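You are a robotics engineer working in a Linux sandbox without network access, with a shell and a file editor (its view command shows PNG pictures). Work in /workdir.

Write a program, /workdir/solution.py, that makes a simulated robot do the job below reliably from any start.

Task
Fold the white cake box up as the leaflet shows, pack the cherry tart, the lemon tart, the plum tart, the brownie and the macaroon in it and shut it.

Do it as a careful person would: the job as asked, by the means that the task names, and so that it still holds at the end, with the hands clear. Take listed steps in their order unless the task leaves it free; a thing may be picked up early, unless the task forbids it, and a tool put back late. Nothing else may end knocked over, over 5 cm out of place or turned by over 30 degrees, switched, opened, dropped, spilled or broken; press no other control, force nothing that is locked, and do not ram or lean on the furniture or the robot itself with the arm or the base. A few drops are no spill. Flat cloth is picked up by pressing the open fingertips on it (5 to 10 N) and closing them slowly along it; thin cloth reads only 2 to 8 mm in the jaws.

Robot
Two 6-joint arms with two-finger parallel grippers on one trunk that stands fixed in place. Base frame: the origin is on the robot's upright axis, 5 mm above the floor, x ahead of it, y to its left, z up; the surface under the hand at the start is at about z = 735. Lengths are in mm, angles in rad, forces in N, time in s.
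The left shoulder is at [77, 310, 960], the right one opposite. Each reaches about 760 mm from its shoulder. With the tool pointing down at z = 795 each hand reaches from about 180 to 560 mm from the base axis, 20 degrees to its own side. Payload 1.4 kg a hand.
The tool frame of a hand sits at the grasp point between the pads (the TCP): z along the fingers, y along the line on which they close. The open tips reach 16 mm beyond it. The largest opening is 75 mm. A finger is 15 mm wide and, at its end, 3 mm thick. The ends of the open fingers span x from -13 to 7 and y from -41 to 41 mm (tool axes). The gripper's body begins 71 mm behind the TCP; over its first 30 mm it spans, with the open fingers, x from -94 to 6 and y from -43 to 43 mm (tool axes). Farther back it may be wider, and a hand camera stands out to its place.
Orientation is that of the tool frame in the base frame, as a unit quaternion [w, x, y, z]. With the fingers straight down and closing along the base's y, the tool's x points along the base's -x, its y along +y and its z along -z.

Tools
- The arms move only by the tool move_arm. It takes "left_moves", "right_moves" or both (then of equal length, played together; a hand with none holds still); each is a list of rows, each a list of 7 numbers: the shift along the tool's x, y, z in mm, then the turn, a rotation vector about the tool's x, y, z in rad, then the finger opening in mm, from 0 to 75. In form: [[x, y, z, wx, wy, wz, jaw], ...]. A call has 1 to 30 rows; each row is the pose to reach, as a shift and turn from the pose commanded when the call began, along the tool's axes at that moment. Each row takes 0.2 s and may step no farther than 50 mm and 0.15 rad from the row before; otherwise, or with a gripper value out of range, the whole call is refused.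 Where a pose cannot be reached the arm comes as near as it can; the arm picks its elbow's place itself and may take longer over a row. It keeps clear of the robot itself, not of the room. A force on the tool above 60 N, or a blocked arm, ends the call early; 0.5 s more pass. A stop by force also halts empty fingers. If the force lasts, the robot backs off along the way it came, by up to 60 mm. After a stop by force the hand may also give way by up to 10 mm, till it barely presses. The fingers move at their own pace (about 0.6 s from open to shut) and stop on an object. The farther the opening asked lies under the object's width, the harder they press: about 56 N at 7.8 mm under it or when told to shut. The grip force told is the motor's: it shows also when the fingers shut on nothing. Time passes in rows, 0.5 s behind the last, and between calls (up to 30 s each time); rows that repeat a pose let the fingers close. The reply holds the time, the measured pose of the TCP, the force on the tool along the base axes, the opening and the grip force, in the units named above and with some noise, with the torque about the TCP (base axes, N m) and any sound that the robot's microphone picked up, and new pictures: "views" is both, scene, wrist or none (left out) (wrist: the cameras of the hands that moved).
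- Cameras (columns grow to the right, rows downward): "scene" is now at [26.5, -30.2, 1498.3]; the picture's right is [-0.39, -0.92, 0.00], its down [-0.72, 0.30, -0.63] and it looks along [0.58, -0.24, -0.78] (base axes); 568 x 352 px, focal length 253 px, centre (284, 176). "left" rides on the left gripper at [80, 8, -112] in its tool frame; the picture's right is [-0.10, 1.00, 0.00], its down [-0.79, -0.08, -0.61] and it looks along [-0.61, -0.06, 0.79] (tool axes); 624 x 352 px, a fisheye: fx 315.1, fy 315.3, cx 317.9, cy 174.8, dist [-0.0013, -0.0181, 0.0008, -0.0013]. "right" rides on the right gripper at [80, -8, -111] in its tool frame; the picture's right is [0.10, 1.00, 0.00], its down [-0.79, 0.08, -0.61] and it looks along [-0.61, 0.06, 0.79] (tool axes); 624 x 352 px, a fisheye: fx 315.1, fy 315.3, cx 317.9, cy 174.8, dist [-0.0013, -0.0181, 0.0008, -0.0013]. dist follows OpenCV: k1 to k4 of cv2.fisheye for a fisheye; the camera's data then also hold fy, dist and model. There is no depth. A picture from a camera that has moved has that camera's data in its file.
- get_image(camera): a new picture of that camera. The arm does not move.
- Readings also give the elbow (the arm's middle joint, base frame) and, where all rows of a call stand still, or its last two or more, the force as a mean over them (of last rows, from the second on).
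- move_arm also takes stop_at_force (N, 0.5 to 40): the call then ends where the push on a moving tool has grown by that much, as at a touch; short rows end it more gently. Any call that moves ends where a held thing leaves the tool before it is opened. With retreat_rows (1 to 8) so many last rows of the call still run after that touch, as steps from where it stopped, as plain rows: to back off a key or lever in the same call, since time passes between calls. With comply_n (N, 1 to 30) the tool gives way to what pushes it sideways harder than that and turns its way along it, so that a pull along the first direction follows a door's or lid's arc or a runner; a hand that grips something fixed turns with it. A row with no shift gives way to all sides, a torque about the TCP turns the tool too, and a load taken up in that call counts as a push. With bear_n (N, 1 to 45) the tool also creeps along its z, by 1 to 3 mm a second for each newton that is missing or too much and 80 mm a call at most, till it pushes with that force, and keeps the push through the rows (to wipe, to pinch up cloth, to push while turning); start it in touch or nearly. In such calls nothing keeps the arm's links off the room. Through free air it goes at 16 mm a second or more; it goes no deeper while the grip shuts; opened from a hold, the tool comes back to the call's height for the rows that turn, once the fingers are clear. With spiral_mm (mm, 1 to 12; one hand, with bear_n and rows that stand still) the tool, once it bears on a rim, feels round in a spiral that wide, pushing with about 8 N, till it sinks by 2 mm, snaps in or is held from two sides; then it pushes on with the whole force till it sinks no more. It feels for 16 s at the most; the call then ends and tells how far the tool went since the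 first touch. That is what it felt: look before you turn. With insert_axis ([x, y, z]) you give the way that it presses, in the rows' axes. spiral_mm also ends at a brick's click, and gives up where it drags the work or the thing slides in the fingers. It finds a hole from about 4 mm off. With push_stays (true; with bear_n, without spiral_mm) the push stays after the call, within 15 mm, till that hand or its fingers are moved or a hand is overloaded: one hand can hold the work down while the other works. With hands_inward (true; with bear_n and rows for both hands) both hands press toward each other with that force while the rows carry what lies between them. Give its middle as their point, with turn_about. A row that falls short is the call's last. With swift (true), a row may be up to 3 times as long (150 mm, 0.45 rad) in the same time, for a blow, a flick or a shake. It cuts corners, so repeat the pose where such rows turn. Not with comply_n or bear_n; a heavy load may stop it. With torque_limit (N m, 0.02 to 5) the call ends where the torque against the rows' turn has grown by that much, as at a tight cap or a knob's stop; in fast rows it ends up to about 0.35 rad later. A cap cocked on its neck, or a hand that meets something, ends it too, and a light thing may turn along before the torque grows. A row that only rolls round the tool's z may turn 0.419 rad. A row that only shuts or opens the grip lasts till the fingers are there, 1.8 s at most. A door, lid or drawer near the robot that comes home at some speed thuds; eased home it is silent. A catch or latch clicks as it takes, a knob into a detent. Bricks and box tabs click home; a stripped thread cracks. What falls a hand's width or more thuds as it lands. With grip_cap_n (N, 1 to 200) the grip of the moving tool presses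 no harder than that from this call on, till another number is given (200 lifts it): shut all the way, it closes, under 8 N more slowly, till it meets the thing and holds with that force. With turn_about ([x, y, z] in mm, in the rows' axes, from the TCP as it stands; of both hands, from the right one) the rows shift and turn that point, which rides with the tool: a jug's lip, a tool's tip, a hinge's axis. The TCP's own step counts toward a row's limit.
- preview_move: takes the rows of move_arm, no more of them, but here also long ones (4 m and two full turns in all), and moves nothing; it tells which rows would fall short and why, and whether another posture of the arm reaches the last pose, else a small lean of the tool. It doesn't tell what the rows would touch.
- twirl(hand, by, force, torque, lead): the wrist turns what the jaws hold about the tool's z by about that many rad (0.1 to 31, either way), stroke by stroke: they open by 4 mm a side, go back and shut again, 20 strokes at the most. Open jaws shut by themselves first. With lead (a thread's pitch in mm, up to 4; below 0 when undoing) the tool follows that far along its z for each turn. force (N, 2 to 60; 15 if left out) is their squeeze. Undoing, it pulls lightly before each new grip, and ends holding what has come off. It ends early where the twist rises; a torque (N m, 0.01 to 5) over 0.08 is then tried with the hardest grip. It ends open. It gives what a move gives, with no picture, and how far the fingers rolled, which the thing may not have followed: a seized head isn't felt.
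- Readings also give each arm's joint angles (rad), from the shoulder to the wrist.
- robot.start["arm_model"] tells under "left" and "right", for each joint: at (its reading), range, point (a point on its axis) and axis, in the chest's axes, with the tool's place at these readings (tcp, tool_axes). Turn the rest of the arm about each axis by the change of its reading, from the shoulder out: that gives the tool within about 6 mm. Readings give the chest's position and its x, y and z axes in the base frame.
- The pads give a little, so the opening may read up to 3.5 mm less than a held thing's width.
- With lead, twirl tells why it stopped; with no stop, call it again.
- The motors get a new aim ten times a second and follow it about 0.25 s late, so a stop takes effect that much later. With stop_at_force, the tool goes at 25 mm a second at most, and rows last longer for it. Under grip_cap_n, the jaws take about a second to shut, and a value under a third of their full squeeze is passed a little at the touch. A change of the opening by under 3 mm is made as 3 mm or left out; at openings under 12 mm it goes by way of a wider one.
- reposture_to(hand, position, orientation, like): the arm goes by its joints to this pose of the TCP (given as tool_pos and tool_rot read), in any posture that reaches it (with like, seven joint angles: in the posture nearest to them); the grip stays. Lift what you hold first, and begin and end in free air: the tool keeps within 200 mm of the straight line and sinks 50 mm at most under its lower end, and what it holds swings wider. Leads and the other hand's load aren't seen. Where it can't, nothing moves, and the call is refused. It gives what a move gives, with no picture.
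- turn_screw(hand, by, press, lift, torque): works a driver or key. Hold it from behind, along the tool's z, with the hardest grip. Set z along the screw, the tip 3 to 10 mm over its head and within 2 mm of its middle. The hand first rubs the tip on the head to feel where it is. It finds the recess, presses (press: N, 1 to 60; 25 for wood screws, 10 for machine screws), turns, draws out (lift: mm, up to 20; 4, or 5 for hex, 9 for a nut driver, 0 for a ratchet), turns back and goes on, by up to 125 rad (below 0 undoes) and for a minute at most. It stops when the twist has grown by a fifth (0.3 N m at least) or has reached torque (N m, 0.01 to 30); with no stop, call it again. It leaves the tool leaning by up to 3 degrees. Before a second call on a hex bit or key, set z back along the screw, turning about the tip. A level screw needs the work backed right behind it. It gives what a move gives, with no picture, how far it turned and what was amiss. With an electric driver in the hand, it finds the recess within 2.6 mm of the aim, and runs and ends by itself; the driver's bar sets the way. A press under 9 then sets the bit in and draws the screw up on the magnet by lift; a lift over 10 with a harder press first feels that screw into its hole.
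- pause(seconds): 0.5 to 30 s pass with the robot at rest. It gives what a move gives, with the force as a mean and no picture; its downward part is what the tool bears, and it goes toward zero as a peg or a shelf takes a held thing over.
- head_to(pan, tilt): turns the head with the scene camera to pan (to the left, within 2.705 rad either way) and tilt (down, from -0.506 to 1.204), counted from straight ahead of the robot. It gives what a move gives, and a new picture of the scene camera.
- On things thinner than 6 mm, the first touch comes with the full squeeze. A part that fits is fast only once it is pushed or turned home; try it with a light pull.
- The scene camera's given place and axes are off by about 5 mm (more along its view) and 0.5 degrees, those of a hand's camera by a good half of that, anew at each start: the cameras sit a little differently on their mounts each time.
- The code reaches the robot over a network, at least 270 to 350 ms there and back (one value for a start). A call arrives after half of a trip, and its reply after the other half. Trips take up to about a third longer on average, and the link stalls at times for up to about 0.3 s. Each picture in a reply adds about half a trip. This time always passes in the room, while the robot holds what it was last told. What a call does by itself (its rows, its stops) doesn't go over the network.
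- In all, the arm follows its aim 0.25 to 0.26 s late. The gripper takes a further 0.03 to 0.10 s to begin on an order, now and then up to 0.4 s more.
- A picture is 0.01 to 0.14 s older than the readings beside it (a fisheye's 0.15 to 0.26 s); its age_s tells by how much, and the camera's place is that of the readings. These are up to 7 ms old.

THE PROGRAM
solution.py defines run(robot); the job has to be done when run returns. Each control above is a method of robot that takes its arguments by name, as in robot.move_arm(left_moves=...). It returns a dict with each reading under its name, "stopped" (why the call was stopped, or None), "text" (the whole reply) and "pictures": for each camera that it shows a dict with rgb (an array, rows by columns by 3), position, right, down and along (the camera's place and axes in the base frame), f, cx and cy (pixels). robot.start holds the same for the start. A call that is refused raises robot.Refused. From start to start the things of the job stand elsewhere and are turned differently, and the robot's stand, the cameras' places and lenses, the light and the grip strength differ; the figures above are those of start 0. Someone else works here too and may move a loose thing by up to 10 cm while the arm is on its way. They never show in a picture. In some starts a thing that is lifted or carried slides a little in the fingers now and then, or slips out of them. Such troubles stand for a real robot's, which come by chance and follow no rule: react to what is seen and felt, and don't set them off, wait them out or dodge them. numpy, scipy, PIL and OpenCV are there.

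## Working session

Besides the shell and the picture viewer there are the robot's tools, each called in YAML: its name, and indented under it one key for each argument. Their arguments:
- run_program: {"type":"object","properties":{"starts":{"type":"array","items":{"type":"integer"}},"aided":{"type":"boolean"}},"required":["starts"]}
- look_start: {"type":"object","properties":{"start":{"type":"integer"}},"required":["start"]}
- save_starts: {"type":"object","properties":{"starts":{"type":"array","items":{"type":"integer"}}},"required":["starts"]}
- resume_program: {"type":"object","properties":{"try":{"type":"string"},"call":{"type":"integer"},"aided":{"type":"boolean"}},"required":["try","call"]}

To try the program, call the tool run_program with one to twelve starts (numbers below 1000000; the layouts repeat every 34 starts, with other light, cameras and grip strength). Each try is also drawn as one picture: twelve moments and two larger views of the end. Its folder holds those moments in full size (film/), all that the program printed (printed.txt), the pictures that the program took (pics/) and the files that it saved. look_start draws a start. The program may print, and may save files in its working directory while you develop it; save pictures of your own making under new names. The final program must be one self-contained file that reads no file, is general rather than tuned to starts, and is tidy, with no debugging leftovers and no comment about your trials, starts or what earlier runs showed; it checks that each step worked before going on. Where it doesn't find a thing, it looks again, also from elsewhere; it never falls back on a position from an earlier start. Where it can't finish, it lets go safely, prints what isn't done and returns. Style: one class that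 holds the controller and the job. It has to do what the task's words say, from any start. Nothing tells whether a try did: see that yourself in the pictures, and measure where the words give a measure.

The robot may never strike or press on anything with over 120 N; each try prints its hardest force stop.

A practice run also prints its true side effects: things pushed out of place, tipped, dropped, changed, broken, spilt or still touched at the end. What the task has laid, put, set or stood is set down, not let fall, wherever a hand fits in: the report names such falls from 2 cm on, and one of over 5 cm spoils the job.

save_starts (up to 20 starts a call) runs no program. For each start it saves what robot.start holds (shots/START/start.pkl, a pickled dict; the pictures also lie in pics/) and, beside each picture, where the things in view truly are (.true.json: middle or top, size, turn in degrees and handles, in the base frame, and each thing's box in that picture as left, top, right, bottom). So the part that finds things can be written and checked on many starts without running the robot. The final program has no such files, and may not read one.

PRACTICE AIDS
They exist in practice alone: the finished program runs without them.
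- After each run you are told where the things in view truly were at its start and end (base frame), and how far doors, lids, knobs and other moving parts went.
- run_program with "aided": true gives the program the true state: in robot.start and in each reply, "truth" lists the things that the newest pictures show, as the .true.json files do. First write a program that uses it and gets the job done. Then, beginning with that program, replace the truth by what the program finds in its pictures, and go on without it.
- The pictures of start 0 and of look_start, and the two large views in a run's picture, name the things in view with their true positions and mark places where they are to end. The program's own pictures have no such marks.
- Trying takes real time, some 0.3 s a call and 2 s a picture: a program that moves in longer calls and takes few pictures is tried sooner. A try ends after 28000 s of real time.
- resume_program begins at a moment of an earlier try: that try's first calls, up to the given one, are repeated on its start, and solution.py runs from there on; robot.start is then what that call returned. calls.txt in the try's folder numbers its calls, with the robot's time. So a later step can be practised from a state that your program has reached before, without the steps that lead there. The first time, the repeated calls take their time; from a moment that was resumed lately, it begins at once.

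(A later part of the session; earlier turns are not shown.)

```bash
cd /workdir; cat > dev/reach.py <<'E'
import sys; sys.path.insert(0,'dev')
from fake import *
from solution import *
f=Fake(2); s=CakeBoxPacker(f)
def ok(M):
    for q0 in ([0,.6,1.5,.6,1.57,0],[0,.6,1.5,0,1.57,1.5],[0,.6,1.5,0,1.57,-1.5]):
        q=s.solve('right',M,np.array(q0))
        if q is not None: return q
print('radial range of tip at z=745; rows: outward tilt, cols: lateral tilt/roll')
for out in (-30,-15,0,15,30,45,60):
    line=f'{out:4d}: '
    for lat,roll in ((0,0),(0,90),(30,0),(30,90),(30,-90),(50,0),(50,90),(50,-90)):
        R=about([0,1,0],-out)@about([1,0,0],lat)@about(UP,roll)@np.diag([-1.,1,-1])
        rs=[r for r in range(60,800,20) if ok(pose(R,np.array([60+r,-300,745])-R@[0,0,16])) is not None]
        line+=f' l{lat}r{roll}:'+(f'{rs[0]}-{rs[-1]}' if rs else '-')
    print(line)
E
python3 dev/reach.py; python3 dev/fake.py 20 | tail -12 | cut -c1-150
```

```text
radial range of tip at z=745; rows: outward tilt, cols: lateral tilt/roll
 -30:  l0r0:60-340 l0r90:60-360 l30r0:60-320 l30r90:60-360 l30r-90:60-360 l50r0:60-300 l50r90:180-320 l50r-90:60-340
 -15:  l0r0:60-420 l0r90:60-460 l30r0:60-400 l30r90:80-440 l30r-90:60-440 l50r0:60-380 l50r90:280-420 l50r-90:60-400
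   0:  l0r0:80-480 l0r90:100-520 l30r0:60-460 l30r90:140-520 l30r-90:60-500 l50r0:60-440 l50r90:380-500 l50r-90:60-460
  15:  l0r0:140-540 l0r90:180-580 l30r0:60-520 l30r90:180-580 l30r-90:60-560 l50r0:60-480 l50r90:440-560 l50r-90:60-500
  30:  l0r0:220-620 l0r90:240-660 l30r0:60-580 l30r90:220-640 l30r-90:60-600 l50r0:60-540 l50r90:460-600 l50r-90:60-540
  45:  l0r0:280-680 l0r90:60-700 l30r0:100-640 l30r90:280-700 l30r-90:60-640 l50r0:100-600 l50r90:460-660 l50r-90:60-580
  60:  l0r0:360-720 l0r90:60-740 l30r0:140-700 l30r90:380-740 l30r-90:60-680 l50r0:180-640 l50r90:440-700 l50r-90:60-600
   fit [0. 0.] box [417.  -49.  745.5] -174.0
   fit [0. 0.] box [417.  -49.  745.5] -174.0
  3 press: goal [-30. -55. -22.] is [-30.2 -54.8 -21.7] F [ 1.1 -1.   0.5]  box[417, -49, 747] y-174 t0
Traceback (most recent call last):
  File "/workdir/solution.py", line 537, in run
    try: exp(s)
         ~~~^^^
  File "/workdir/solution.py", line 551, in exp
    r=s.move(right=[(P(150,60,lean),75),(P(150,25,lean),75)],hold=2,views='wrist'); s.truth_angles(); s.loosen(2,.5); s.see(r)
  File "/workdir/solution.py", line 262, in move
    raise Trouble(f'the {hand} arm cannot reach a pose')
solution.Trouble: the right arm cannot reach a pose
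```

```bash
cd /workdir; sed -i 's/tip=(0.5,-37.5,16)/tip=(0.5,37.5,16)/; s/(u,30,z),-90/(u,30,z),90/; s/(140,100,120),-60/(140,100,120),60/' dev/exp.py; dev/mk.sh; for n in 20; do python3 dev/fake.py $n | tail -2 | cut -c1-150; done
```

```text
 39 arc45: goal [122.7  30.   29. ] is [122.7  30.1  29. ] F [ 0.2  0.1 -0.4]  box[417, -49, 747] y-174 t0
 40 off: goal [160.  30.  25.] is [160.  30.  25.] F [ 0.2  0.1 -0.4]  box[417, -49, 747] y-174 t0
```

```bash
cd /workdir && ls -la dev && wc -l dev/p*.py dev/dbg.py dev/exp.py && cat dev/exp.py
```

```text
total 124
drwxr-xr-x 2 agent agent  4096 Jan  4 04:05 .
drwxr-xr-x 7 agent agent  4096 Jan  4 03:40 ..
-rw-r--r-- 1 agent agent  1088 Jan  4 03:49 an1.py
-rw-r--r-- 1 agent agent  2058 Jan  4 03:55 an2.py
-rw-r--r-- 1 agent agent  2068 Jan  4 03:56 an3.py
-rw-r--r-- 1 agent agent  3657 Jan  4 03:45 base0.py
-rw-r--r-- 1 agent agent   902 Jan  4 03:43 cam.py
-rw-r--r-- 1 agent agent  3476 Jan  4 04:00 dbg.py
-rw-r--r-- 1 agent agent  1534 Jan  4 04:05 exp.py
-rw-r--r-- 1 agent agent  1613 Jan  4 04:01 fake.py
-rw-r--r-- 1 agent agent  2156 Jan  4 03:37 kin.py
-rw-r--r-- 1 agent agent 27657 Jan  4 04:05 lib.py
-rwxr-xr-x 1 agent agent   147 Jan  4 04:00 mk.sh
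-rw-r--r-- 1 agent agent   653 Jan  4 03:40 mont.py
-rw-r--r-- 1 agent agent  5932 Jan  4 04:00 p0_head.py
-rw-r--r-- 1 agent agent  7099 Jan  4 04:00 p1_arm.py
-rw-r--r-- 1 agent agent 11150 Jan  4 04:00 p2_see.py
-rw-r--r-- 1 agent agent   781 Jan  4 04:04 reach.py
-rw-r--r-- 1 agent agent  9137 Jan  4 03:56 vis.py
  148 dev/p0_head.py
  139 dev/p1_arm.py
  196 dev/p2_see.py
   51 dev/dbg.py
   25 dev/exp.py
  559 total
def run(robot):
    s=Dev(robot)
    try: exp(s)
    except Exception as e:
        import traceback; traceback.print_exc(file=__import__('sys').stdout)
    s.save()
def exp(s):
    s.truth_init()
    s.see(s.robot.start,only=['right'])
    r=s.move(right=[(s.at((100,200,150),0),75)],hold=2,views='wrist'); s.see(r)
    r=s.move(left=[(s.at((-30,-60,150),-70,(0,-20)),0),(s.at((-30,-55,25),-70,(0,-25)),0)],hold=2,views='wrist'); s.see(r)
    s.move(left=[(s.at((-30,-55,-22),-70,(0,-25)),0)],speed=40); s.say('press','left')
    tip=(0.5,37.5,16)
    def P(u,z,lean): return s.at((u,30,z),90,(lean,0),tip)
    s.move(right=[(s.at((140,100,120),60),75)])
    for lean,depth in ((45,8),(45,16),(25,8),(25,16),(8,16),(54,8)):
        r=s.move(right=[(P(150,60,lean),75),(P(150,25,lean),75)],hold=2,views='wrist'); s.truth_angles(); s.loosen(2,.5); s.see(r)
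        print('LEAN',lean,depth)
        s.move(right=[(P(146,0,lean),75),(P(137.5-depth,-1,lean),75)],speed=30,views='wrist'); s.say('in','right',tip)
        for a in (12,25,45):
            t=np.radians(a); rad=41-depth*(1-a/90)
            s.move(right=[(P(96.5+rad*np.cos(t),41*np.sin(t),lean),75)],speed=30,views='wrist'); s.say(f'arc{a}','right',tip)
        s.move(right=[(P(160,25,lean),75)],speed=60,views='wrist',hold=3); s.say('off','right',tip)
        if s.truth['sideR']['now']>1:
            s.move(right=[(P(160,70,lean),75),(P(105,70,15),75),(P(112,30,15),75),(P(128,-8,15),75),(P(128,30,15),75)],speed=80,views='wrist',hold=3); s.say('flattened','right',tip)
```

```bash
cd /workdir && cat dev/p0_head.py dev/p1_arm.py
```

```text
"""Folds the cake box as its leaflet shows, packs the five pastries in it and shuts it.

Lengths are in mm and poses are 4x4 matrices. The box frame has its origin on the table under the
middle of the box's floor, u towards the box's right side, v towards its back and z up.
"""
import cv2
import numpy as np
from scipy.spatial.transform import Rotation

HANDS = ('left', 'right')
UP = np.array([0., 0., 1.])


def rotation(vector):
    return cv2.Rodrigues(np.asarray(vector, float))[0]


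def rotvec(matrix):
    return Rotation.from_matrix(matrix).as_rotvec()


def unit(v):
    v = np.asarray(v, float)
    return v / (np.linalg.norm(v, axis=-1, keepdims=True) + 1e-12)


def about(axis, degrees):
    return rotation(unit(axis) * np.radians(degrees))


def pose(R=np.eye(3), p=(0, 0, 0)):
    M = np.eye(4)
    M[:3, :3], M[:3, 3] = R, p
    return M


def inverse(M):
    return pose(M[:3, :3].T, -M[:3, :3].T @ M[:3, 3])


def apply(M, points):
    return np.asarray(points, float) @ M[:3, :3].T + M[:3, 3]


def nudged(M, twist):
    """The pose shifted by twist[:3] and turned on the spot by twist[3:]."""
    return pose(rotation(twist[3:]) @ M[:3, :3], M[:3, 3] + twist[:3])


def gap(A, B):
    """The twist that nudges pose A into pose B."""
    return np.r_[B[:3, 3] - A[:3, 3], rotvec(B[:3, :3] @ A[:3, :3].T)]


def inside(polygon, points):
    a = np.asarray(polygon, float)
    b = np.roll(a, -1, 0)
    x, y = points[:, 0, None], points[:, 1, None]
    cross = (b[:, 0] - a[:, 0]) * (y - a[:, 1]) / (b[:, 1] - a[:, 1] + 1e-12) + a[:, 0]
    return (((a[:, 1] > y) != (b[:, 1] > y)) & (x < cross)).sum(1) % 2 == 1


def project(picture, points):
    """Pixels of points that are given in the camera's own frame."""
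    x, y, z = points[..., 0], points[..., 1], points[..., 2]
    if picture.get('model') == 'fisheye':
        r = np.hypot(x, y) + 1e-9
        angle = np.arctan2(r, z)
        scale = angle * np.polyval([*picture['dist'][::-1], 1], np.minimum(angle, 1.4) ** 2) / r
    else:
        scale = 1 / np.maximum(z, 1.)
    return np.stack([picture['cx'] + picture['f'] * scale * x,
                     picture['cy'] + picture.get('fy', picture['f']) * scale * y], -1)


def rays(picture, pixels):
    """Unit rays through pixels, in the camera's own frame."""
    pixels = np.asarray(pixels, float)
    x = (pixels[..., 0] - picture['cx']) / picture['f']
    y = (pixels[..., 1] - picture['cy']) / picture.get('fy', picture['f'])
    if picture.get('model') != 'fisheye':
        return unit(np.stack([x, y, np.ones_like(x)], -1))
    angle = r = np.hypot(x, y) + 1e-9
    for _ in range(6):
        angle = r / np.polyval([*picture['dist'][::-1], 1], angle ** 2)
    return np.stack([np.sin(angle) * x / r, np.sin(angle) * y / r, np.cos(angle)], -1)


def sample(image, pixels):
    pixels = np.asarray(pixels, np.float32)
    return cv2.remap(image, pixels[..., 0], pixels[..., 1], cv2.INTER_LINEAR, borderMode=cv2.BORDER_REPLICATE)


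def corners(low, high):
    return np.array([[x, y, z] for x in (low[0], high[0]) for y in (low[1], high[1]) for z in (low[2], high[2])], float)


def blank_panels():
    """name: (parent, point on the crease, direction away from the crease, outline), on the flat blank."""
    def both(half):
        return half + [(-u, v) for u, v in half[::-1]]

    panels = {
        'floor': (None, None, None, both([(96.5, -86.5), (96.5, 86.5)])),
        'front': ('floor', (0, -86.5), (0, -1), both([(97.7, -127.7), (97.7, -86.5)])),
        'top': ('front', (0, -127.7), (0, -1), both([(93.7, -134.5), (93.7, -127.7)])),
        'inner': ('top', (0, -134.5), (0, -1), both([(37.5, -172.5), (37.5, -175.2), (72, -175.2), (72, -172.5),
                                                     (91.7, -172.5), (93, -134.5)])),
        'back': ('floor', (0, 86.5), (0, 1), both([(96.5, 86.5), (96.5, 127.5)])),
        'lid': ('back', (0, 127.5), (0, 1), both([(92.3, 127.5), (92.3, 290.5)])),
        'flap': ('lid', (0, 290.5), (0, 1), both([(86.2, 290.5), (75.2, 323.5)]))}
    for name, s in (('R', 1), ('L', -1)):
        def mirrored(points):
            return [(s * u, v) for u, v in points][::s]

        panels['side' + name] = ('floor', (s * 96.5, 0), (s, 0), mirrored(
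            [(96.5, -83.2), (137.5, -83.2), (137.5, 83.2), (96.5, 83.2)]))
        panels['fear' + name] = ('side' + name, (s * 117, -83.2), (0, -1), mirrored(
            [(99.8, -135.3), (124.3, -135.3), (135.4, -117.5), (135.4, -83.2), (99.8, -83.2)]))
        panels['bear' + name] = ('side' + name, (s * 117, 83.2), (0, 1), mirrored(
            [(99.5, 83.2), (135.4, 83.2), (135.4, 112.7), (124.3, 130.8), (99.5, 130.8)]))
        panels['wing' + name] = ('lid', (s * 92.3, 209), (s, 0), mirrored(
            [(92.3, 132), (102, 135.8), (111, 145.2), (118.3, 155.8), (124.8, 170), (124.8, 271), (92.3, 284)]))
    return panels


CARD = 3.
PANELS = blank_panels()
NAMES = list(PANELS)
SLOTS = [[(s * 36.5, -77.6), (s * 72.8, -77.6), (s * 72.8, -81.4), (s * 36.5, -81.4)][::s] for s in (1, -1)]

# One finger in the tool frame with the jaws shut, and the friction of each joint as a lag in rad.
FINGER = np.array([[6.5, 0, 16], [6.5, 2.5, 16], [-5.5, 0, 16], [-5.5, 2.5, 16], [7, 0, -66], [7, 25, -66],
                   [7, 25, -50], [7, 8, -12], [-56, 0, -36], [-56, 20, -40], [-94, 0, -55], [-94, 25, -55]], float)
JOINT_LAG = np.array([.005, .011, .010, .008, .008, .008])

# Layout of the filter's state: the box's pose, each arm's joint offsets and remaining pose error,
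# the scene camera's pose error and the angles of the creases (degrees).
BOX = slice(0, 6)
OFFSETS = {'left': slice(6, 12), 'right': slice(18, 24)}
SLACK = {'left': slice(12, 18), 'right': slice(24, 30), 'scene': slice(30, 36)}
CREASE = {name: 35 + i for i, name in enumerate(NAMES) if i}
SLACK_SD = np.array([1.5, 1.5, 1.5, .006, .006, .006])


class Trouble(Exception):
    """A step that could not be done."""


class CakeBoxPacker:
    def __init__(self, robot):
        self.robot = robot
        self.reading = dict(robot.start)
        self.model, self.aim, self.aim_joints, self.jaw, self.goal = {}, {}, {}, {}, {}
        self.mount = {hand: np.zeros(3) for hand in HANDS}
        self.x = np.zeros(35 + len(NAMES))
        offsets = [.015, .025, .025, .035, .035, .05]
        self.P = np.diag(np.r_[[300, 300, 12, .001, .001, 2], offsets, SLACK_SD, offsets, SLACK_SD,
                               [5, 5, 7, .009, .009, .009], [.01] * (len(NAMES) - 1)] ** 2)
        self.x[2] = 742.
        for hand in HANDS:
            model, chest = robot.start['arm_model'][hand], np.array(robot.start['chest position'])
            at, span, point, axis = (np.delete(model[key], 2, 0) for key in ('at', 'range', 'point', 'axis'))
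            tool = pose(Rotation.from_matrix(np.transpose(model['tool_axes'])).as_matrix(), model['tcp'] + chest)
            span = span + [.04, -.04]
            span[2, 0] = .42
            self.model[hand] = dict(at=at, span=span, point=point + chest, axis=unit(axis), tool=tool)
            self.aim[hand], self.aim_joints[hand], self.goal[hand] = tool, at, tool
            self.jaw[hand] = 75.
        self.rims = self.rim_points()

    # ------------------------------------------------------------------ kinematics

    def forward(self, hand, q):
        """The tool's pose at these joint angles, the Jacobian, and a point on each joint's axis."""
        model = self.model[hand]
        R, t = np.eye(3), np.zeros(3)
        points, axes = np.empty((6, 3)), np.empty((6, 3))
        for i, (point, axis) in enumerate(zip(model['point'], model['axis'])):
            points[i], axes[i] = R @ point + t, R @ axis
            R = R @ rotation(axis * (q[i] - model['at'][i]))
            t = points[i] - R @ point
        tool = pose(R, t) @ model['tool']
        return tool, np.vstack([np.cross(axes, tool[:3, 3] - points).T, axes.T]), points

    def solve(self, hand, target, q):
        """Joint readings, near q, that truly put the tool at the target; None if there are none."""
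        offsets, span = self.x[OFFSETS[hand]], self.model[hand]['span']
        target = nudged(target, -self.x[SLACK[hand]])
        weight = np.array([1, 1, 1, 200, 200, 200.])
        for _ in range(25):
            tool, J, _ = self.forward(hand, q + offsets)
            error = gap(tool, target) * weight
            if np.abs(error).max() < .1:
                return q
            J = J * weight[:, None]
            step = np.linalg.solve(J.T @ J + 20 * np.eye(6), J.T @ error)
            q, before = np.clip(q + step * min(1, .5 / np.abs(step).max()), *span.T), q
            if np.abs(q - before).max() < 1e-5:
                break
        return None

    def joints(self, hand):
        return np.delete(self.reading[hand + '_joint angles'], 2)

    def read_tool(self, hand):
        return pose(self.forward(hand, self.joints(hand))[0][:3, :3], self.reading[hand + '_tool_pos'])

    def tool(self, hand, x=None):
        """Where the tool truly is, as far as the filter knows."""
        x = self.x if x is None else x
        q = self.joints(hand)
        bent = gap(self.forward(hand, q)[0], self.forward(hand, q + x[OFFSETS[hand]])[0])
        return nudged(nudged(self.read_tool(hand), bent), x[SLACK[hand]])

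    # ------------------------------------------------------------------ motion

    def call(self, name, **arguments):
        before = {hand: self.read_tool(hand) for hand in HANDS}
        reply = getattr(self.robot, name)(**arguments)
        self.reading.update(reply)
        for hand in HANDS:
            moved = gap(before[hand], self.read_tool(hand))
            keep = np.exp(-np.linalg.norm(moved[:3]) / 200 - np.linalg.norm(moved[3:]))
            part = SLACK[hand]
            self.x[part] *= keep
            self.P[part] *= keep
            self.P[:, part] *= keep
            self.P[part, part] += np.diag((1 - keep ** 2) * SLACK_SD ** 2)
        return reply

    def steps(self, hand, waypoints, speed):
        """Waypoints (pose, jaw[, speed]) cut into rows; speed is in mm a second."""
        rows, here, jaw = [], self.goal[hand], self.jaw[hand]
        for target, opening, *own in waypoints:
            opening = jaw if opening is None else opening
            twist, stride = gap(here, target), .2 * (own[0] if own else speed)
            turn = min(.1, stride / 120)
            count = int(np.ceil(max(np.linalg.norm(twist[:3]) / min(stride, 36), np.linalg.norm(twist[3:]) / turn, 1)))
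            rows += [(nudged(here, twist * k / count), opening) for k in range(1, count + 1)]
            here, jaw = target, opening
        return rows

    def joint_path(self, hand, rows):
        path, q = [], self.aim_joints[hand]
        for target, _ in rows:
            q = self.solve(hand, target, q)
            if q is None:
                return None
            path.append(q)
        return path

    def move(self, speed=150., hold=0, views=None, **waypoints):
        """Takes one or both hands through true poses, leading each joint by its friction."""
        rows = {hand: self.steps(hand, way, speed) for hand, way in waypoints.items()}
        count = max(map(len, rows.values())) + hold
        aims = {}
        for hand in rows:
            rows[hand] += rows[hand][-1:] * (count - len(rows[hand]))
            path = self.joint_path(hand, rows[hand])
            if path is None:
                raise Trouble(f'the {hand} arm cannot reach a pose')
            aims[hand], at, lead = [], self.joints(hand), 0.
            for q in path:
                want = np.clip((q - at) / .003, -1, 1)
                lead = np.where(np.abs(want) > .1, want, .6 * lead)
                aims[hand].append(q + lead * JOINT_LAG)
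                at = np.clip(at, aims[hand][-1] - JOINT_LAG, aims[hand][-1] + JOINT_LAG)
        for first in range(0, count, 30):
            last = min(first + 30, count)
            arguments = {'views': views} if views and last == count else {}
            for hand in rows:
                back = inverse(self.aim[hand])
                moves = [back @ self.forward(hand, q)[0] for q in aims[hand][first:last]]
                arguments[hand + '_moves'] = [[*map(float, M[:3, 3]), *map(float, rotvec(M[:3, :3])), float(jaw)]
                                              for M, (_, jaw) in zip(moves, rows[hand][first:last])]
            reply = self.call('move_arm', **arguments)
            for hand in rows:
                self.aim_joints[hand] = aims[hand][last - 1]
                self.aim[hand] = self.forward(hand, self.aim_joints[hand])[0]
                self.goal[hand], self.jaw[hand] = rows[hand][last - 1]
            if reply['stopped'] or 'out of reach' in reply['text']:
                for hand in rows:
                    self.aim_joints[hand], self.aim[hand] = self.joints(hand), self.read_tool(hand)
                    self.goal[hand] = self.tool(hand)
                raise Trouble(f"a move ended early ({reply['stopped'] or 'out of reach'})")
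        return reply
```

```bash
cd /workdir && cat dev/p2_see.py dev/dbg.py dev/fake.py dev/mk.sh
```

```text
    # ------------------------------------------------------------------ the box's model

    def box(self, x=None):
        return nudged(np.eye(4), np.r_[(self.x if x is None else x)[:5], 0]) @ pose(
            rotation(UP * (self.x if x is None else x)[5]))

    def angle(self, name):
        return self.x[CREASE[name]]

    def panel_poses(self, x=None):
        """Each panel's pose in the box frame."""
        x = self.x if x is None else x
        poses = {'floor': np.eye(4)}
        for name in NAMES[1:]:
            parent, point, away, _ = PANELS[name]
            point = np.array([*point, CARD / 2])
            R = rotation(np.array([away[1], -away[0], 0]) * np.radians(x[CREASE[name]]))
            poses[name] = poses[parent] @ pose(R, point - R @ point)
        return poses

    @staticmethod
    def carried(name):
        """Indices of a panel and of all that hang on it."""
        return [NAMES.index(name)] + [i for other in NAMES if PANELS[other][0] == name
                                      for i in CakeBoxPacker.carried(other)]

    @staticmethod
    def rim_points():
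        """Points along the blank's cut edges: panel index, u, v and the outward normal."""
        rows = []
        for index, name in enumerate(NAMES):
            for outline in SLOTS if name == 'floor' else [PANELS[name][3]]:
                outline = np.array(outline, float)
                for a, b in zip(outline, np.roll(outline, -1, 0)):
                    count = int(np.linalg.norm(b - a) / 4 + .1)
                    if count:
                        normal = unit([b[1] - a[1], a[0] - b[0]])
                        points = a + np.outer((np.arange(count) + .5) / count, b - a)
                        joined = np.any([inside(PANELS[other][3], points + .5 * normal)
                                         for other in NAMES if other != name], 0)
                        rows += [(index, *point, *normal) for point in points[~joined]]
        return np.array(rows)

    def visible_rims(self, eye, x):
        """The rim points that an eye sees, all in the box frame: panel index, point, normal, tangent."""
        poses = np.array(list(self.panel_poses(x).values()))
        index = self.rims[:, 0].astype(int)
        eyes = np.array([apply(inverse(M), eye) for M in poses])
        flat = np.c_[self.rims[:, 1:3], np.where(eyes[index, 2] > CARD / 2, CARD, 0.)]
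        points = np.einsum('nij,nj->ni', poses[index, :3, :3], flat) + poses[index, :3, 3]
        normals = np.einsum('nij,nj->ni', poses[index, :3, :2], self.rims[:, 3:5])
        seen = np.abs(eyes[index, 2] - CARD / 2) > .08 * np.linalg.norm(points - eye, axis=1)
        for i, name in enumerate(NAMES):
            local = apply(inverse(poses[i]), points)
            t = (eyes[i, 2] - CARD / 2) / (eyes[i, 2] - local[:, 2] + 1e-9)
            behind = np.flatnonzero((t > 0) & (t < .99) & (index != i) & seen)
            hits = eyes[i] + t[behind, None] * (local[behind] - eyes[i])
            seen[behind[inside(PANELS[name][3], hits)]] = False
        return index[seen], points[seen], normals[seen], np.cross(poses[index, :3, 2], normals)[seen]

    # ------------------------------------------------------------------ seeing

    def camera(self, name, picture, x=None):
        """A camera's true pose."""
        x = self.x if x is None else x
        axes = np.transpose([picture['right'], picture['down'], picture['along']])
        told = pose(Rotation.from_matrix(axes).as_matrix(), picture['position'])
        if name == 'scene':
            return nudged(told, x[SLACK[name]])
        return self.tool(name, x) @ pose(p=self.mount[name]) @ inverse(self.read_tool(name)) @ told

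    @staticmethod
    def hand_parts(jaw):
        """Convex parts of a hand, in its tool frame."""
        wide = max(43, jaw / 2 + 25)
        return [(FINGER + [0, jaw / 2, 0]) * [1, s, 1] for s in (1, -1)] + [
            corners((-94, -wide, -100), (7, wide, -62)), corners((-78, -34, -190), (-10, 34, -100)),
            corners((-10, -20, -126), (95, 20, -98))]

    def hidden(self, name, picture):
        """The pixels that the robot itself covers."""
        mask = np.zeros(picture['rgb'].shape[:2], np.uint8)
        to_camera = inverse(self.camera(name, picture))
        for hand in HANDS:
            parts = self.hand_parts(self.reading[hand + '_gripper_width'])
            parts = [apply(self.tool(hand), part) for part in (parts[:3] if hand == name else parts)]
            if hand != name:
                points = self.forward(hand, self.joints(hand))[2]
                ball = corners((-36, -36, -36), (36, 36, 36))
                parts += [np.vstack([a + ball, b + ball]) for a, b in zip(points[:-1], points[1:])]
            for part in parts:
                part = apply(to_camera, part)
                share = np.linspace(0, 1, 4)[:, None, None, None]
                part = (part[:, None] * share + part[None] * (1 - share)).reshape(-1, 3)
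                part = part[part[:, 2] > 20]
                if len(part) > 2:
                    pixels = np.clip(project(picture, part), -3000, 3000).astype(np.int32)
                    cv2.fillConvexPoly(mask, cv2.convexHull(pixels), 1)
        grow = 5 if name == 'scene' else 11
        return cv2.dilate(mask, np.ones((grow, grow), np.uint8)).astype(np.float32)

    @staticmethod
    def whiteness(picture):
        rgb = picture['rgb'].astype(np.float32)
        return np.log(cv2.GaussianBlur((rgb.min(2) + rgb.mean(2)) / 2, (0, 0), .7) + 60)

    def view_of_rims(self, name, picture, mask, x):
        """The rim points in a picture: panel index, base-frame point, pixel, outward pixel normal, weight."""
        camera, box = self.camera(name, picture, x), self.box(x)
        index, points, normals, tangents = self.visible_rims(apply(inverse(box), camera[:3, 3]), x)
        to_camera = inverse(camera) @ box
        local = apply(to_camera, points)
        pixels = project(picture, local)
        along = project(picture, apply(to_camera, points + tangents)) - pixels
        across = unit(np.c_[along[:, 1], -along[:, 0]])
        across *= np.sign(((project(picture, apply(to_camera, points + normals)) - pixels) * across).sum(1))[:, None]
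        keep = np.all((pixels > 3) & (pixels < np.array(mask.shape[::-1]) - 4), 1) & (unit(local)[:, 2] > .5)
        keep[keep] = mask[pixels[keep, 1].astype(int), pixels[keep, 0].astype(int)] == 0
        weight = np.minimum(1, np.linalg.norm(along, axis=1) * 4 / 3)
        return index[keep], apply(box, points[keep]), pixels[keep], across[keep], weight[keep]

    @staticmethod
    def edges_near(white, mask, pixels, across, reach):
        """For each pixel the way to the nearest good drop from card to background, and its strength."""
        steps = np.arange(-reach - 2, reach + 3.)
        line = pixels[:, None] + steps[None, :, None] * across[:, None]
        aside = 1.5 * np.c_[-across[:, 1], across[:, 0]][:, None]
        profile = (sample(white, line) + sample(white, line + aside) + sample(white, line - aside)) / 3
        drop = (profile[:, :-2] - profile[:, 2:]) * (sample(mask, line)[:, 1:-1] == 0)
        peak = (drop[:, 1:-1] >= drop[:, :-2]) & (drop[:, 1:-1] > drop[:, 2:])
        merit = peak * np.minimum(drop[:, 1:-1], .2) * (1 - .5 * (steps[2:-2] / reach) ** 2)
        best, row = merit.argmax(1), np.arange(len(pixels))
        a, b, c = drop[row, best], drop[row, best + 1], drop[row, best + 2]
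        way = steps[2:-2][best] + np.clip(.5 * (a - c) / (a - 2 * b + c - 1e-9), -.5, .5)
        return way, np.clip((b - .04) / .08, 0, 1) * (merit.max(1) > 0)

    def edge_jacobian(self, name, picture, x, index, points, pixels, across):
        """How far each rim pixel moves along its normal for each part of the state."""
        camera, box = self.camera(name, picture, x), self.box(x)
        to_camera = inverse(camera)
        slope = np.stack([((project(picture, apply(to_camera, points + .1 * e)) - pixels) * across).sum(1) * 10
                          for e in np.eye(3)], 1)
        J = np.zeros((len(points), len(x)))
        J[:, BOX] = np.c_[slope, np.cross(points - box[:3, 3], slope)]
        centre = camera[:3, 3] if name == 'scene' else self.tool(name, x)[:3, 3]
        J[:, SLACK[name]] = -np.c_[slope, np.cross(points - centre, slope)]
        if name != 'scene':
            J[:, OFFSETS[name]] = J[:, SLACK[name]] @ self.forward(name, self.joints(name))[1]
        for crease, M in list(self.panel_poses(x).items())[1:]:
            _, point, away, _ = PANELS[crease]
            axis, point = (box @ M)[:3, :3] @ [away[1], -away[0], 0], apply(box @ M, [*point, CARD / 2])
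            swing = (np.cross(axis, points - point) * slope).sum(1) * np.pi / 180
            J[:, CREASE[crease]] = swing * np.isin(index, self.carried(crease))
        return J

    def fit(self, views, x, reaches):
        """Fits the state to the card's edges in the views, starting from x.

        Returns the state, its covariance, and for each panel the weight of its rim that was found and in view.
        """
        prior = np.linalg.inv(self.P)
        tally = np.zeros((2, len(NAMES)))
        for reach in reaches:
            parts = []
            for name, picture, white, mask in views:
                index, points, pixels, across, weight = self.view_of_rims(name, picture, mask, x)
                if len(index):
                    near = max(2, reach // 3) if name == 'scene' else reach
                    way, strength = self.edges_near(white, mask, pixels, across, near)
                    J = self.edge_jacobian(name, picture, x, index, points, pixels, across)
                    parts.append((J, way, strength, weight, index, np.full(len(way), near)))
            if not parts:
                return self.x, self.P, tally
            J, way, strength, weight, index, near = (np.concatenate(part) for part in zip(*parts))
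            step = np.zeros(len(x))
            for share in (1, 1 / 2, 1 / 3, 1 / 4, 1 / 4):
                w = strength * weight / (1 + ((way - J @ step) / (share * near + .3)) ** 2) ** 2 / np.maximum(2, near / 2) ** 2
                information = J.T @ (J * w[:, None]) + prior
                step = np.linalg.solve(information, J.T @ (w * way) - prior @ (x - self.x))
            x = x + step
        found = (strength > .2) & (np.abs(way - J @ step) < 1.5)
        tally = np.array([np.bincount(index, weight * found, len(NAMES)), np.bincount(index, weight, len(NAMES))])
        return x, np.linalg.inv(information), tally

    def views(self, pictures):
        return [(name, picture, self.whiteness(picture), self.hidden(name, picture))
                for name, picture in pictures.items()]

    def loosen(self, shift=0., turn=0., **creases):
        """Tells the filter that the box may have slid, or that creases are near new angles: name=(angle, spread)."""
        self.P[[0, 1, 5], [0, 1, 5]] += np.array([shift, shift, np.radians(turn)]) ** 2
        for name, (angle, spread) in creases.items():
            i = CREASE[name]
            self.P[i] = self.P[:, i] = 0
            self.x[i], self.P[i, i] = angle, spread ** 2

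import pickle, time
from PIL import Image
np.set_printoptions(precision=1,suppress=True,linewidth=220)
TN={'right front ear':'fearR','left front ear':'fearL','right back ear':'bearR','left back ear':'bearL','right side':'sideR','left side':'sideL','front wall':'front','wall top':'top','inner wall':'inner','back wall':'back','lid':'lid','lid flap':'flap','right lid wing':'wingR','left lid wing':'wingL'}
class Dev(CakeBoxPacker):
    def __init__(s,robot):
        s.log=[]; s.truth={}; s.tt={}; s.n=0; s.ncall=0; s.tag=''
        super().__init__(robot); s.note(robot.start); s.log.append(('start',robot.start,None))
    def note(s,r):
        for t in r.get('truth',[]):
            n=t['name'].replace('white cake box ',''); n=TN.get(n,n); s.truth[n]=t; s.tt[n]=s.ncall
    def call(s,name,**a):
        r=super().call(name,**a); s.ncall+=1; s.note(r)
        s.log.append((name,r,dict(x=s.x.copy(),P=s.P.astype(np.float32) if r.get('pictures') else None,tag=s.tag,args=a,mount=dict(s.mount))))
        for l in r['text'].split('\n'):
            if ('sound' in l or 'reach' in l or 'heard' in l or 'click' in l) : print('  !!',s.ncall,l[:150])
        if r['stopped']: print('  !! stopped',s.ncall,r['stopped'])
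        return r
    def tangles(s,fresh=True):
        return ' '.join(f"{n}={s.truth[n]['now']:.0f}" for n in NAMES[1:] if n in s.truth and (s.tt[n]==s.ncall or not fresh) and abs(s.truth[n]['now'])>=.5)
    def tbox(s):
        b=s.truth.get('white cake box'); return f"box{[int(v) for v in b['centre']]} y{b['yaw']:.0f} t{b['tilt']}"
    def truth_init(s):
        b=s.truth['white cake box']; s.x[:3]=np.array(b['centre'])-[0,0,1.5]; s.x[5]=np.radians(b['yaw'])
        s.P[[0,1,2,5],[0,1,2,5]]=np.array([.5,.5,.5,.005])**2
    def truth_angles(s,sd=1):
        s.loosen(**{n:(s.truth[n]['now'],sd) for n in NAMES[1:] if n in s.truth})
    def overlay(s,name,pic,x=None,k=2):
        x=s.x if x is None else x; mask=s.hidden(name,pic)
        im=cv2.resize(pic['rgb'],None,fx=k,fy=k,interpolation=cv2.INTER_CUBIC)
        cs,_=cv2.findContours(cv2.resize(mask.astype(np.uint8),None,fx=k,fy=k),cv2.RETR_LIST,cv2.CHAIN_APPROX_NONE); cv2.drawContours(im,cs,-1,(0,0,255),1)
        idx,P,uv,n,w=s.view_of_rims(name,pic,mask,x)
        if len(idx):
            way,st=s.edges_near(s.whiteness(pic),mask,uv,n,3)
            for p,g in zip(uv,(st>.2)&(abs(way)<1.5)): cv2.circle(im,tuple(int(v) for v in (p+.5)*k),1,(0,255,0) if g else (255,0,0),-1)
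        return im
    def save(s):
        pickle.dump(s.log,open('log.pkl','wb'))
    def inbox(s,h,tip=(0.5,0,16)):
        return apply(inverse(s.box())@s.tool(h),tip)
    def say(s,tag,h,tip=(0.5,0,16)):
        g=apply(inverse(s.box())@s.goal[h],tip)
        print(f"{s.ncall:3d} {tag}: goal",g,'is',s.inbox(h,tip),'F',s.box()[:3,:3].T@s.reading[h+'_ft_force'],s.tangles(),s.tbox() if s.tt.get('white cake box')==s.ncall else '')
    def see(s,r,reaches=(24,16,10,6,4,3),only=None):
        v=s.views({k:p for k,p in r['pictures'].items() if only is None or k in only})
        s.x,s.P,t=s.fit(v,s.x.copy(),reaches); print('   fit',t.sum(1),'box',s.x[:3],round(np.degrees(s.x[5]),1))
    def at(s,p,xdir,lean=(0,0),tip=(0.5,0,16)):
        """box-frame tip position; xdir: tool x heading (deg, box frame); lean: (u,v) degrees that the hand leans toward"""
        R=about(UP,xdir)@np.diag([1.,-1,-1]); R=rotation(np.radians([-lean[1],lean[0],0]))@R
        return s.box()@pose(R,np.array(p,float)-R@tip)
"""kinematic stand-in for the robot, to catch slips in the code before a real try"""
import sys,pickle,copy; sys.path.insert(0,'/workdir'); sys.path.insert(0,'/workdir/dev')
import numpy as np, json, os
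import solution as S
class Fake:
    class Refused(Exception): pass
    def __init__(s,n):
        s.start=pickle.load(open(f'/workdir/shots/{n}/start.pkl','rb'))
        s.start['truth']=[t for c in('scene','left','right') for t in json.load(open(f'/workdir/shots/{n}/pics/000_{c}.true.json'))['things']]
        s.r={k:v for k,v in s.start.items() if k!='pictures'}; s.k=S.CakeBoxPacker(s); s.T=dict(s.k.aim); s.q=dict(s.k.aim_joints); s.a=dict(s.q)
        for h in S.HANDS: s.k.model[h]['span']=s.k.model[h]['span']+[-.04,.04]
    def rep(s): return {**s.r,'pictures':{}}
    def move_arm(s,views=None,**kw):
        for h in S.HANDS:
            rows=kw.get(h+'_moves')
            if not rows: continue
            assert len(rows)<=30; prev=np.eye(4)
            for r in rows:
                M=S.pose(S.rotation(r[3:6]),r[:3]); g=S.gap(prev,M); prev=M
                assert np.linalg.norm(g[:3])<=50 and np.linalg.norm(g[3:])<=.15,g
                s.q[h]=s.k.solve(h,s.T[h]@M,s.q[h]); assert s.q[h] is not None; s.a[h]=np.clip(s.a[h],s.q[h]-S.JOINT_LAG,s.q[h]+S.JOINT_LAG)
            s.T[h]=s.T[h]@M; s.r[h+'_joint angles']=np.insert(s.a[h],2,0).tolist(); s.r[h+'_tool_pos']=s.k.forward(h,s.a[h])[0][:3,3].tolist(); s.r[h+'_gripper_width']=r[6]
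        return s.rep()
    def __getattr__(s,n): return lambda **k: s.rep()
if __name__=='__main__':
    os.chdir('/tmp'); S.run(Fake(int(sys.argv[1])))
#!/bin/bash
cd /workdir; cat dev/p[0-9]*_*.py dev/dbg.py > dev/lib.py; cat dev/lib.py ${1:-dev/exp.py} > solution.py; python3 -c "import solution"
```

run_program:
  starts: [20]
  aided: true

```text
start 20: the program ran to its end; ended at 80 s after 36 calls; force stops 0; side effects: cake box is still touched; picture: runs/008_start20/film.png
truly, at the start (base frame, mm): white cake box middle [417.0, -49.0, 747.0], turned -174.0 degrees; cherry tart middle [408.0, 350.0, 768.0], turned 107.0 degrees; white cake box inside top [418.0, -50.0, 749.0], turned -174.0 degrees; lemon tart middle [430.0, 273.0, 768.0], turned 144.0 degrees; plum tart middle [453.0, 196.0, 768.0], turned -179.0 degrees; brownie middle [346.0, 294.0, 770.0], turned 115.0 degrees; macaroon middle [372.0, 208.0, 770.0], turned 107.0 degrees; white cake box right front ear middle [290.0, 47.0, 747.0], turned to 0.0 degrees (shut 90.0, open 0.0); white cake box right side middle [301.0, -61.0, 747.0], turned to 0.0 degrees (shut 90.0, open 0.0); white cake box front wall middle [406.0, 58.0, 747.0], turned to -0.0 degrees (shut 90.0, open 0.0); white cake box wall top middle [404.0, 82.0, 747.0], turned to -0.0 degrees (shut 90.0, open 0.0); white cake box right back ear middle [312.0, -167.0, 747.0], turned to 0.0 degrees (shut 90.0, open 0.0); cooling board middle [395.0, 262.0, 752.0], turned -163.0 degrees; white cake box inner wall middle [401.0, 105.0, 747.0], turned to 0.0 degrees (shut 90.0, open 0.0); white cake box back wall middle [429.0, -155.0, 747.0], turned to -0.0 degrees (shut 90.0, open 0.0); white cake box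 left front ear middle [522.0, 72.0, 747.0], turned to 0.0 degrees (shut 90.0, open 0.0)
truly, at the end (base frame, mm): white cake box middle [441.0, -61.0, 747.0], turned -166.0 degrees; white cake box inside top [441.0, -63.0, 749.0], turned -166.0 degrees; lemon tart middle [430.0, 273.0, 768.0], turned 144.0 degrees; plum tart middle [453.0, 196.0, 768.0], turned -179.0 degrees; brownie middle [346.0, 294.0, 770.0], turned 115.0 degrees; macaroon middle [372.0, 208.0, 770.0], turned 107.0 degrees; white cake box front wall middle [415.0, 43.0, 747.0], turned to 0.0 degrees (shut 90.0, open 0.0); white cake box right side middle [327.0, -89.0, 747.0], turned to 0.3 degrees (shut 90.0, open 0.0); white cake box wall top middle [409.0, 66.0, 747.0], turned to -0.0 degrees (shut 90.0, open 0.0); white cake box inner wall middle [403.0, 89.0, 747.0], turned to -0.0 degrees (shut 90.0, open 0.0); white cake box left front ear middle [528.0, 73.0, 747.0], turned to 0.0 degrees (shut 90.0, open 0.0); white cake box left side middle [554.0, -33.0, 747.0], turned to 0.0 degrees (shut 90.0, open 0.0); white cake box right back ear middle [353.0, -193.0, 747.0], turned to 0.0 degrees (shut 90.0, open 0.0); white cake box right front ear middle [301.0, 16.0, 747.0], turned to 0.0 degrees (shut 90.0, open 0.0); white cake box back wall middle [467.0, -165.0, 747.0], turned to -0.0 degrees (shut 90.0, open 0.0); white cake box left back ear middle [580.0, -136.0, 747.0], turned to 0.0 degrees (shut 90.0, open 0.0)
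truly, parts that move: white cake box right front ear turns from 90 (shut) to 0 (open) degrees: 0 at the start, 0 to 0 on the way, 0 at the end; white cake box right side turns from 90 (shut) to 0 (open) degrees: 0 at the start, 0 to 0.3 on the way, 0.3 at the end; white cake box front wall turns from 90 (shut) to 0 (open) degrees: -0 at the start, -0 to -0 on the way, 0 at the end; white cake box wall top turns from 90 (shut) to 0 (open) degrees: -0 at the start, -0 to -0 on the way, -0 at the end; white cake box right back ear turns from 90 (shut) to 0 (open) degrees: 0 at the start, 0 to 0 on the way, 0 at the end; white cake box inner wall turns from 90 (shut) to 0 (open) degrees: 0 at the start, 0 to 0 on the way, -0 at the end; white cake box back wall turns from 90 (shut) to 0 (open) degrees: -0 at the start, -0 to -0 on the way, -0 at the end; white cake box left front ear turns from 90 (shut) to 0 (open) degrees: 0 at the start, 0 to 0 on the way, 0 at the end
t0
   fit [ 19.9 125.1] box [417.9 -50.6 745.5] -174.4
LEAN 25 8
 18 in: goal [129.5  30.   -1. ] is [147.2  32.8   1.8] F [ 8.1  2.3 10. ]  box[440, -61, 747] y-166 t0
 19 arc12: goal [129.8  30.    8.5] is [130.   29.2   8.2] F [-0.5 -1.6 -2.5]  box[440, -61, 747] y-166 t0
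 20 arc25: goal [128.4  30.   17.3] is [128.4  28.8  17.8] F [-2.1 -3.2 -2. ]  box[440, -61, 747] y-166 t0
 21 arc45: goal [122.7  30.   29. ] is [123.2  29.6  29.2] F [-1.4 -4.7 -2.8]  box[441, -61, 747] y-166 t0
 22 off: goal [160.  30.  25.] is [161.4  30.3  23.9] F [ 0.8  0.  -1. ]  box[441, -61, 747] y-166 t0
   fit [ 26.9 123. ] box [418.7 -50.6 745.5] -174.0
LEAN 25 16
 24 in: goal [121.5  30.   -1. ] is [139.1  32.1   1. ] F [7.2 1.1 8.9]  box[441, -61, 747] y-166 t0
 25 arc12: goal [123.   30.    8.5] is [125.8  30.6   7.2] F [-1.  -0.5 -2.7]  box[441, -61, 747] y-166 t0
 26 arc25: goal [123.2  30.   17.3] is [123.2  30.5  18.3] F [ 0.5  1.3 -2. ]  box[441, -61, 747] y-166 t0
 27 arc45: goal [119.8  30.   29. ] is [119.8  30.   29.1] F [-0.8 -2.7 -3.1]  box[441, -61, 747] y-166 t0
 28 off: goal [160.  30.  25.] is [161.3  31.2  24.7] F [-0.5  0.2 -0.2]  box[441, -61, 747] y-166 t0
   fit [ 23.  107.8] box [423.2 -49.9 745.5] -173.6
LEAN 8 16
 30 in: goal [121.5  30.   -1. ] is [128.9  31.8   0.1] F [4.5 3.4 2.8]  box[441, -61, 747] y-166 t0
 31 arc12: goal [123.   30.    8.5] is [125.   29.8   7.6] F [-0.8 -0.5 -2.2]  box[441, -61, 747] y-166 t0
 32 arc25: goal [123.2  30.   17.3] is [124.3  30.2  16.5] F [ 0.8  0.3 -3.2]  box[441, -61, 747] y-166 t0
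 33 arc45: goal [119.8  30.   29. ] is [120.2  30.4  28.1] F [ 0.8 -1.1 -1.6]  box[441, -61, 747] y-166 t0
 34 off: goal [160.  30.  25.] is [161.   30.3  22.9] F [-0.7 -1.1 -0.5]  box[441, -61, 747] y-166 t0
   fit [100.5 154.7] box [426.3 -57.8 745.5] -171.5
LEAN 54 8
  !! 36 right hand out of reach, approached as far as the arm can: row 1 (row 1: the arm would meet the robot's body; short by 7.0 mm and 0.017 rad)
Traceback (most recent call last):
  File "solution.py", line 537, in run
    try: exp(s)
         ~~~^^^
  File "solution.py", line 553, in exp
    s.move(right=[(P(146,0,lean),75),(P(137.5-depth,-1,lean),75)],speed=30,views='wrist'); s.say('in','right',tip)
    ~~~~~~^^^^^^^^^^^^^^^^^^^^^^^^^^^^^^^^^^^^^^^^^^^^^^^^^^^^^^^^^^^^^^^^^^^^^^^^^^^^^^^
  File "solution.py", line 286, in move
    raise Trouble(f"a move ended early ({reply['stopped'] or 'out of reach'})")
<run_path>.Trouble: a move ended early (out of reach)
```

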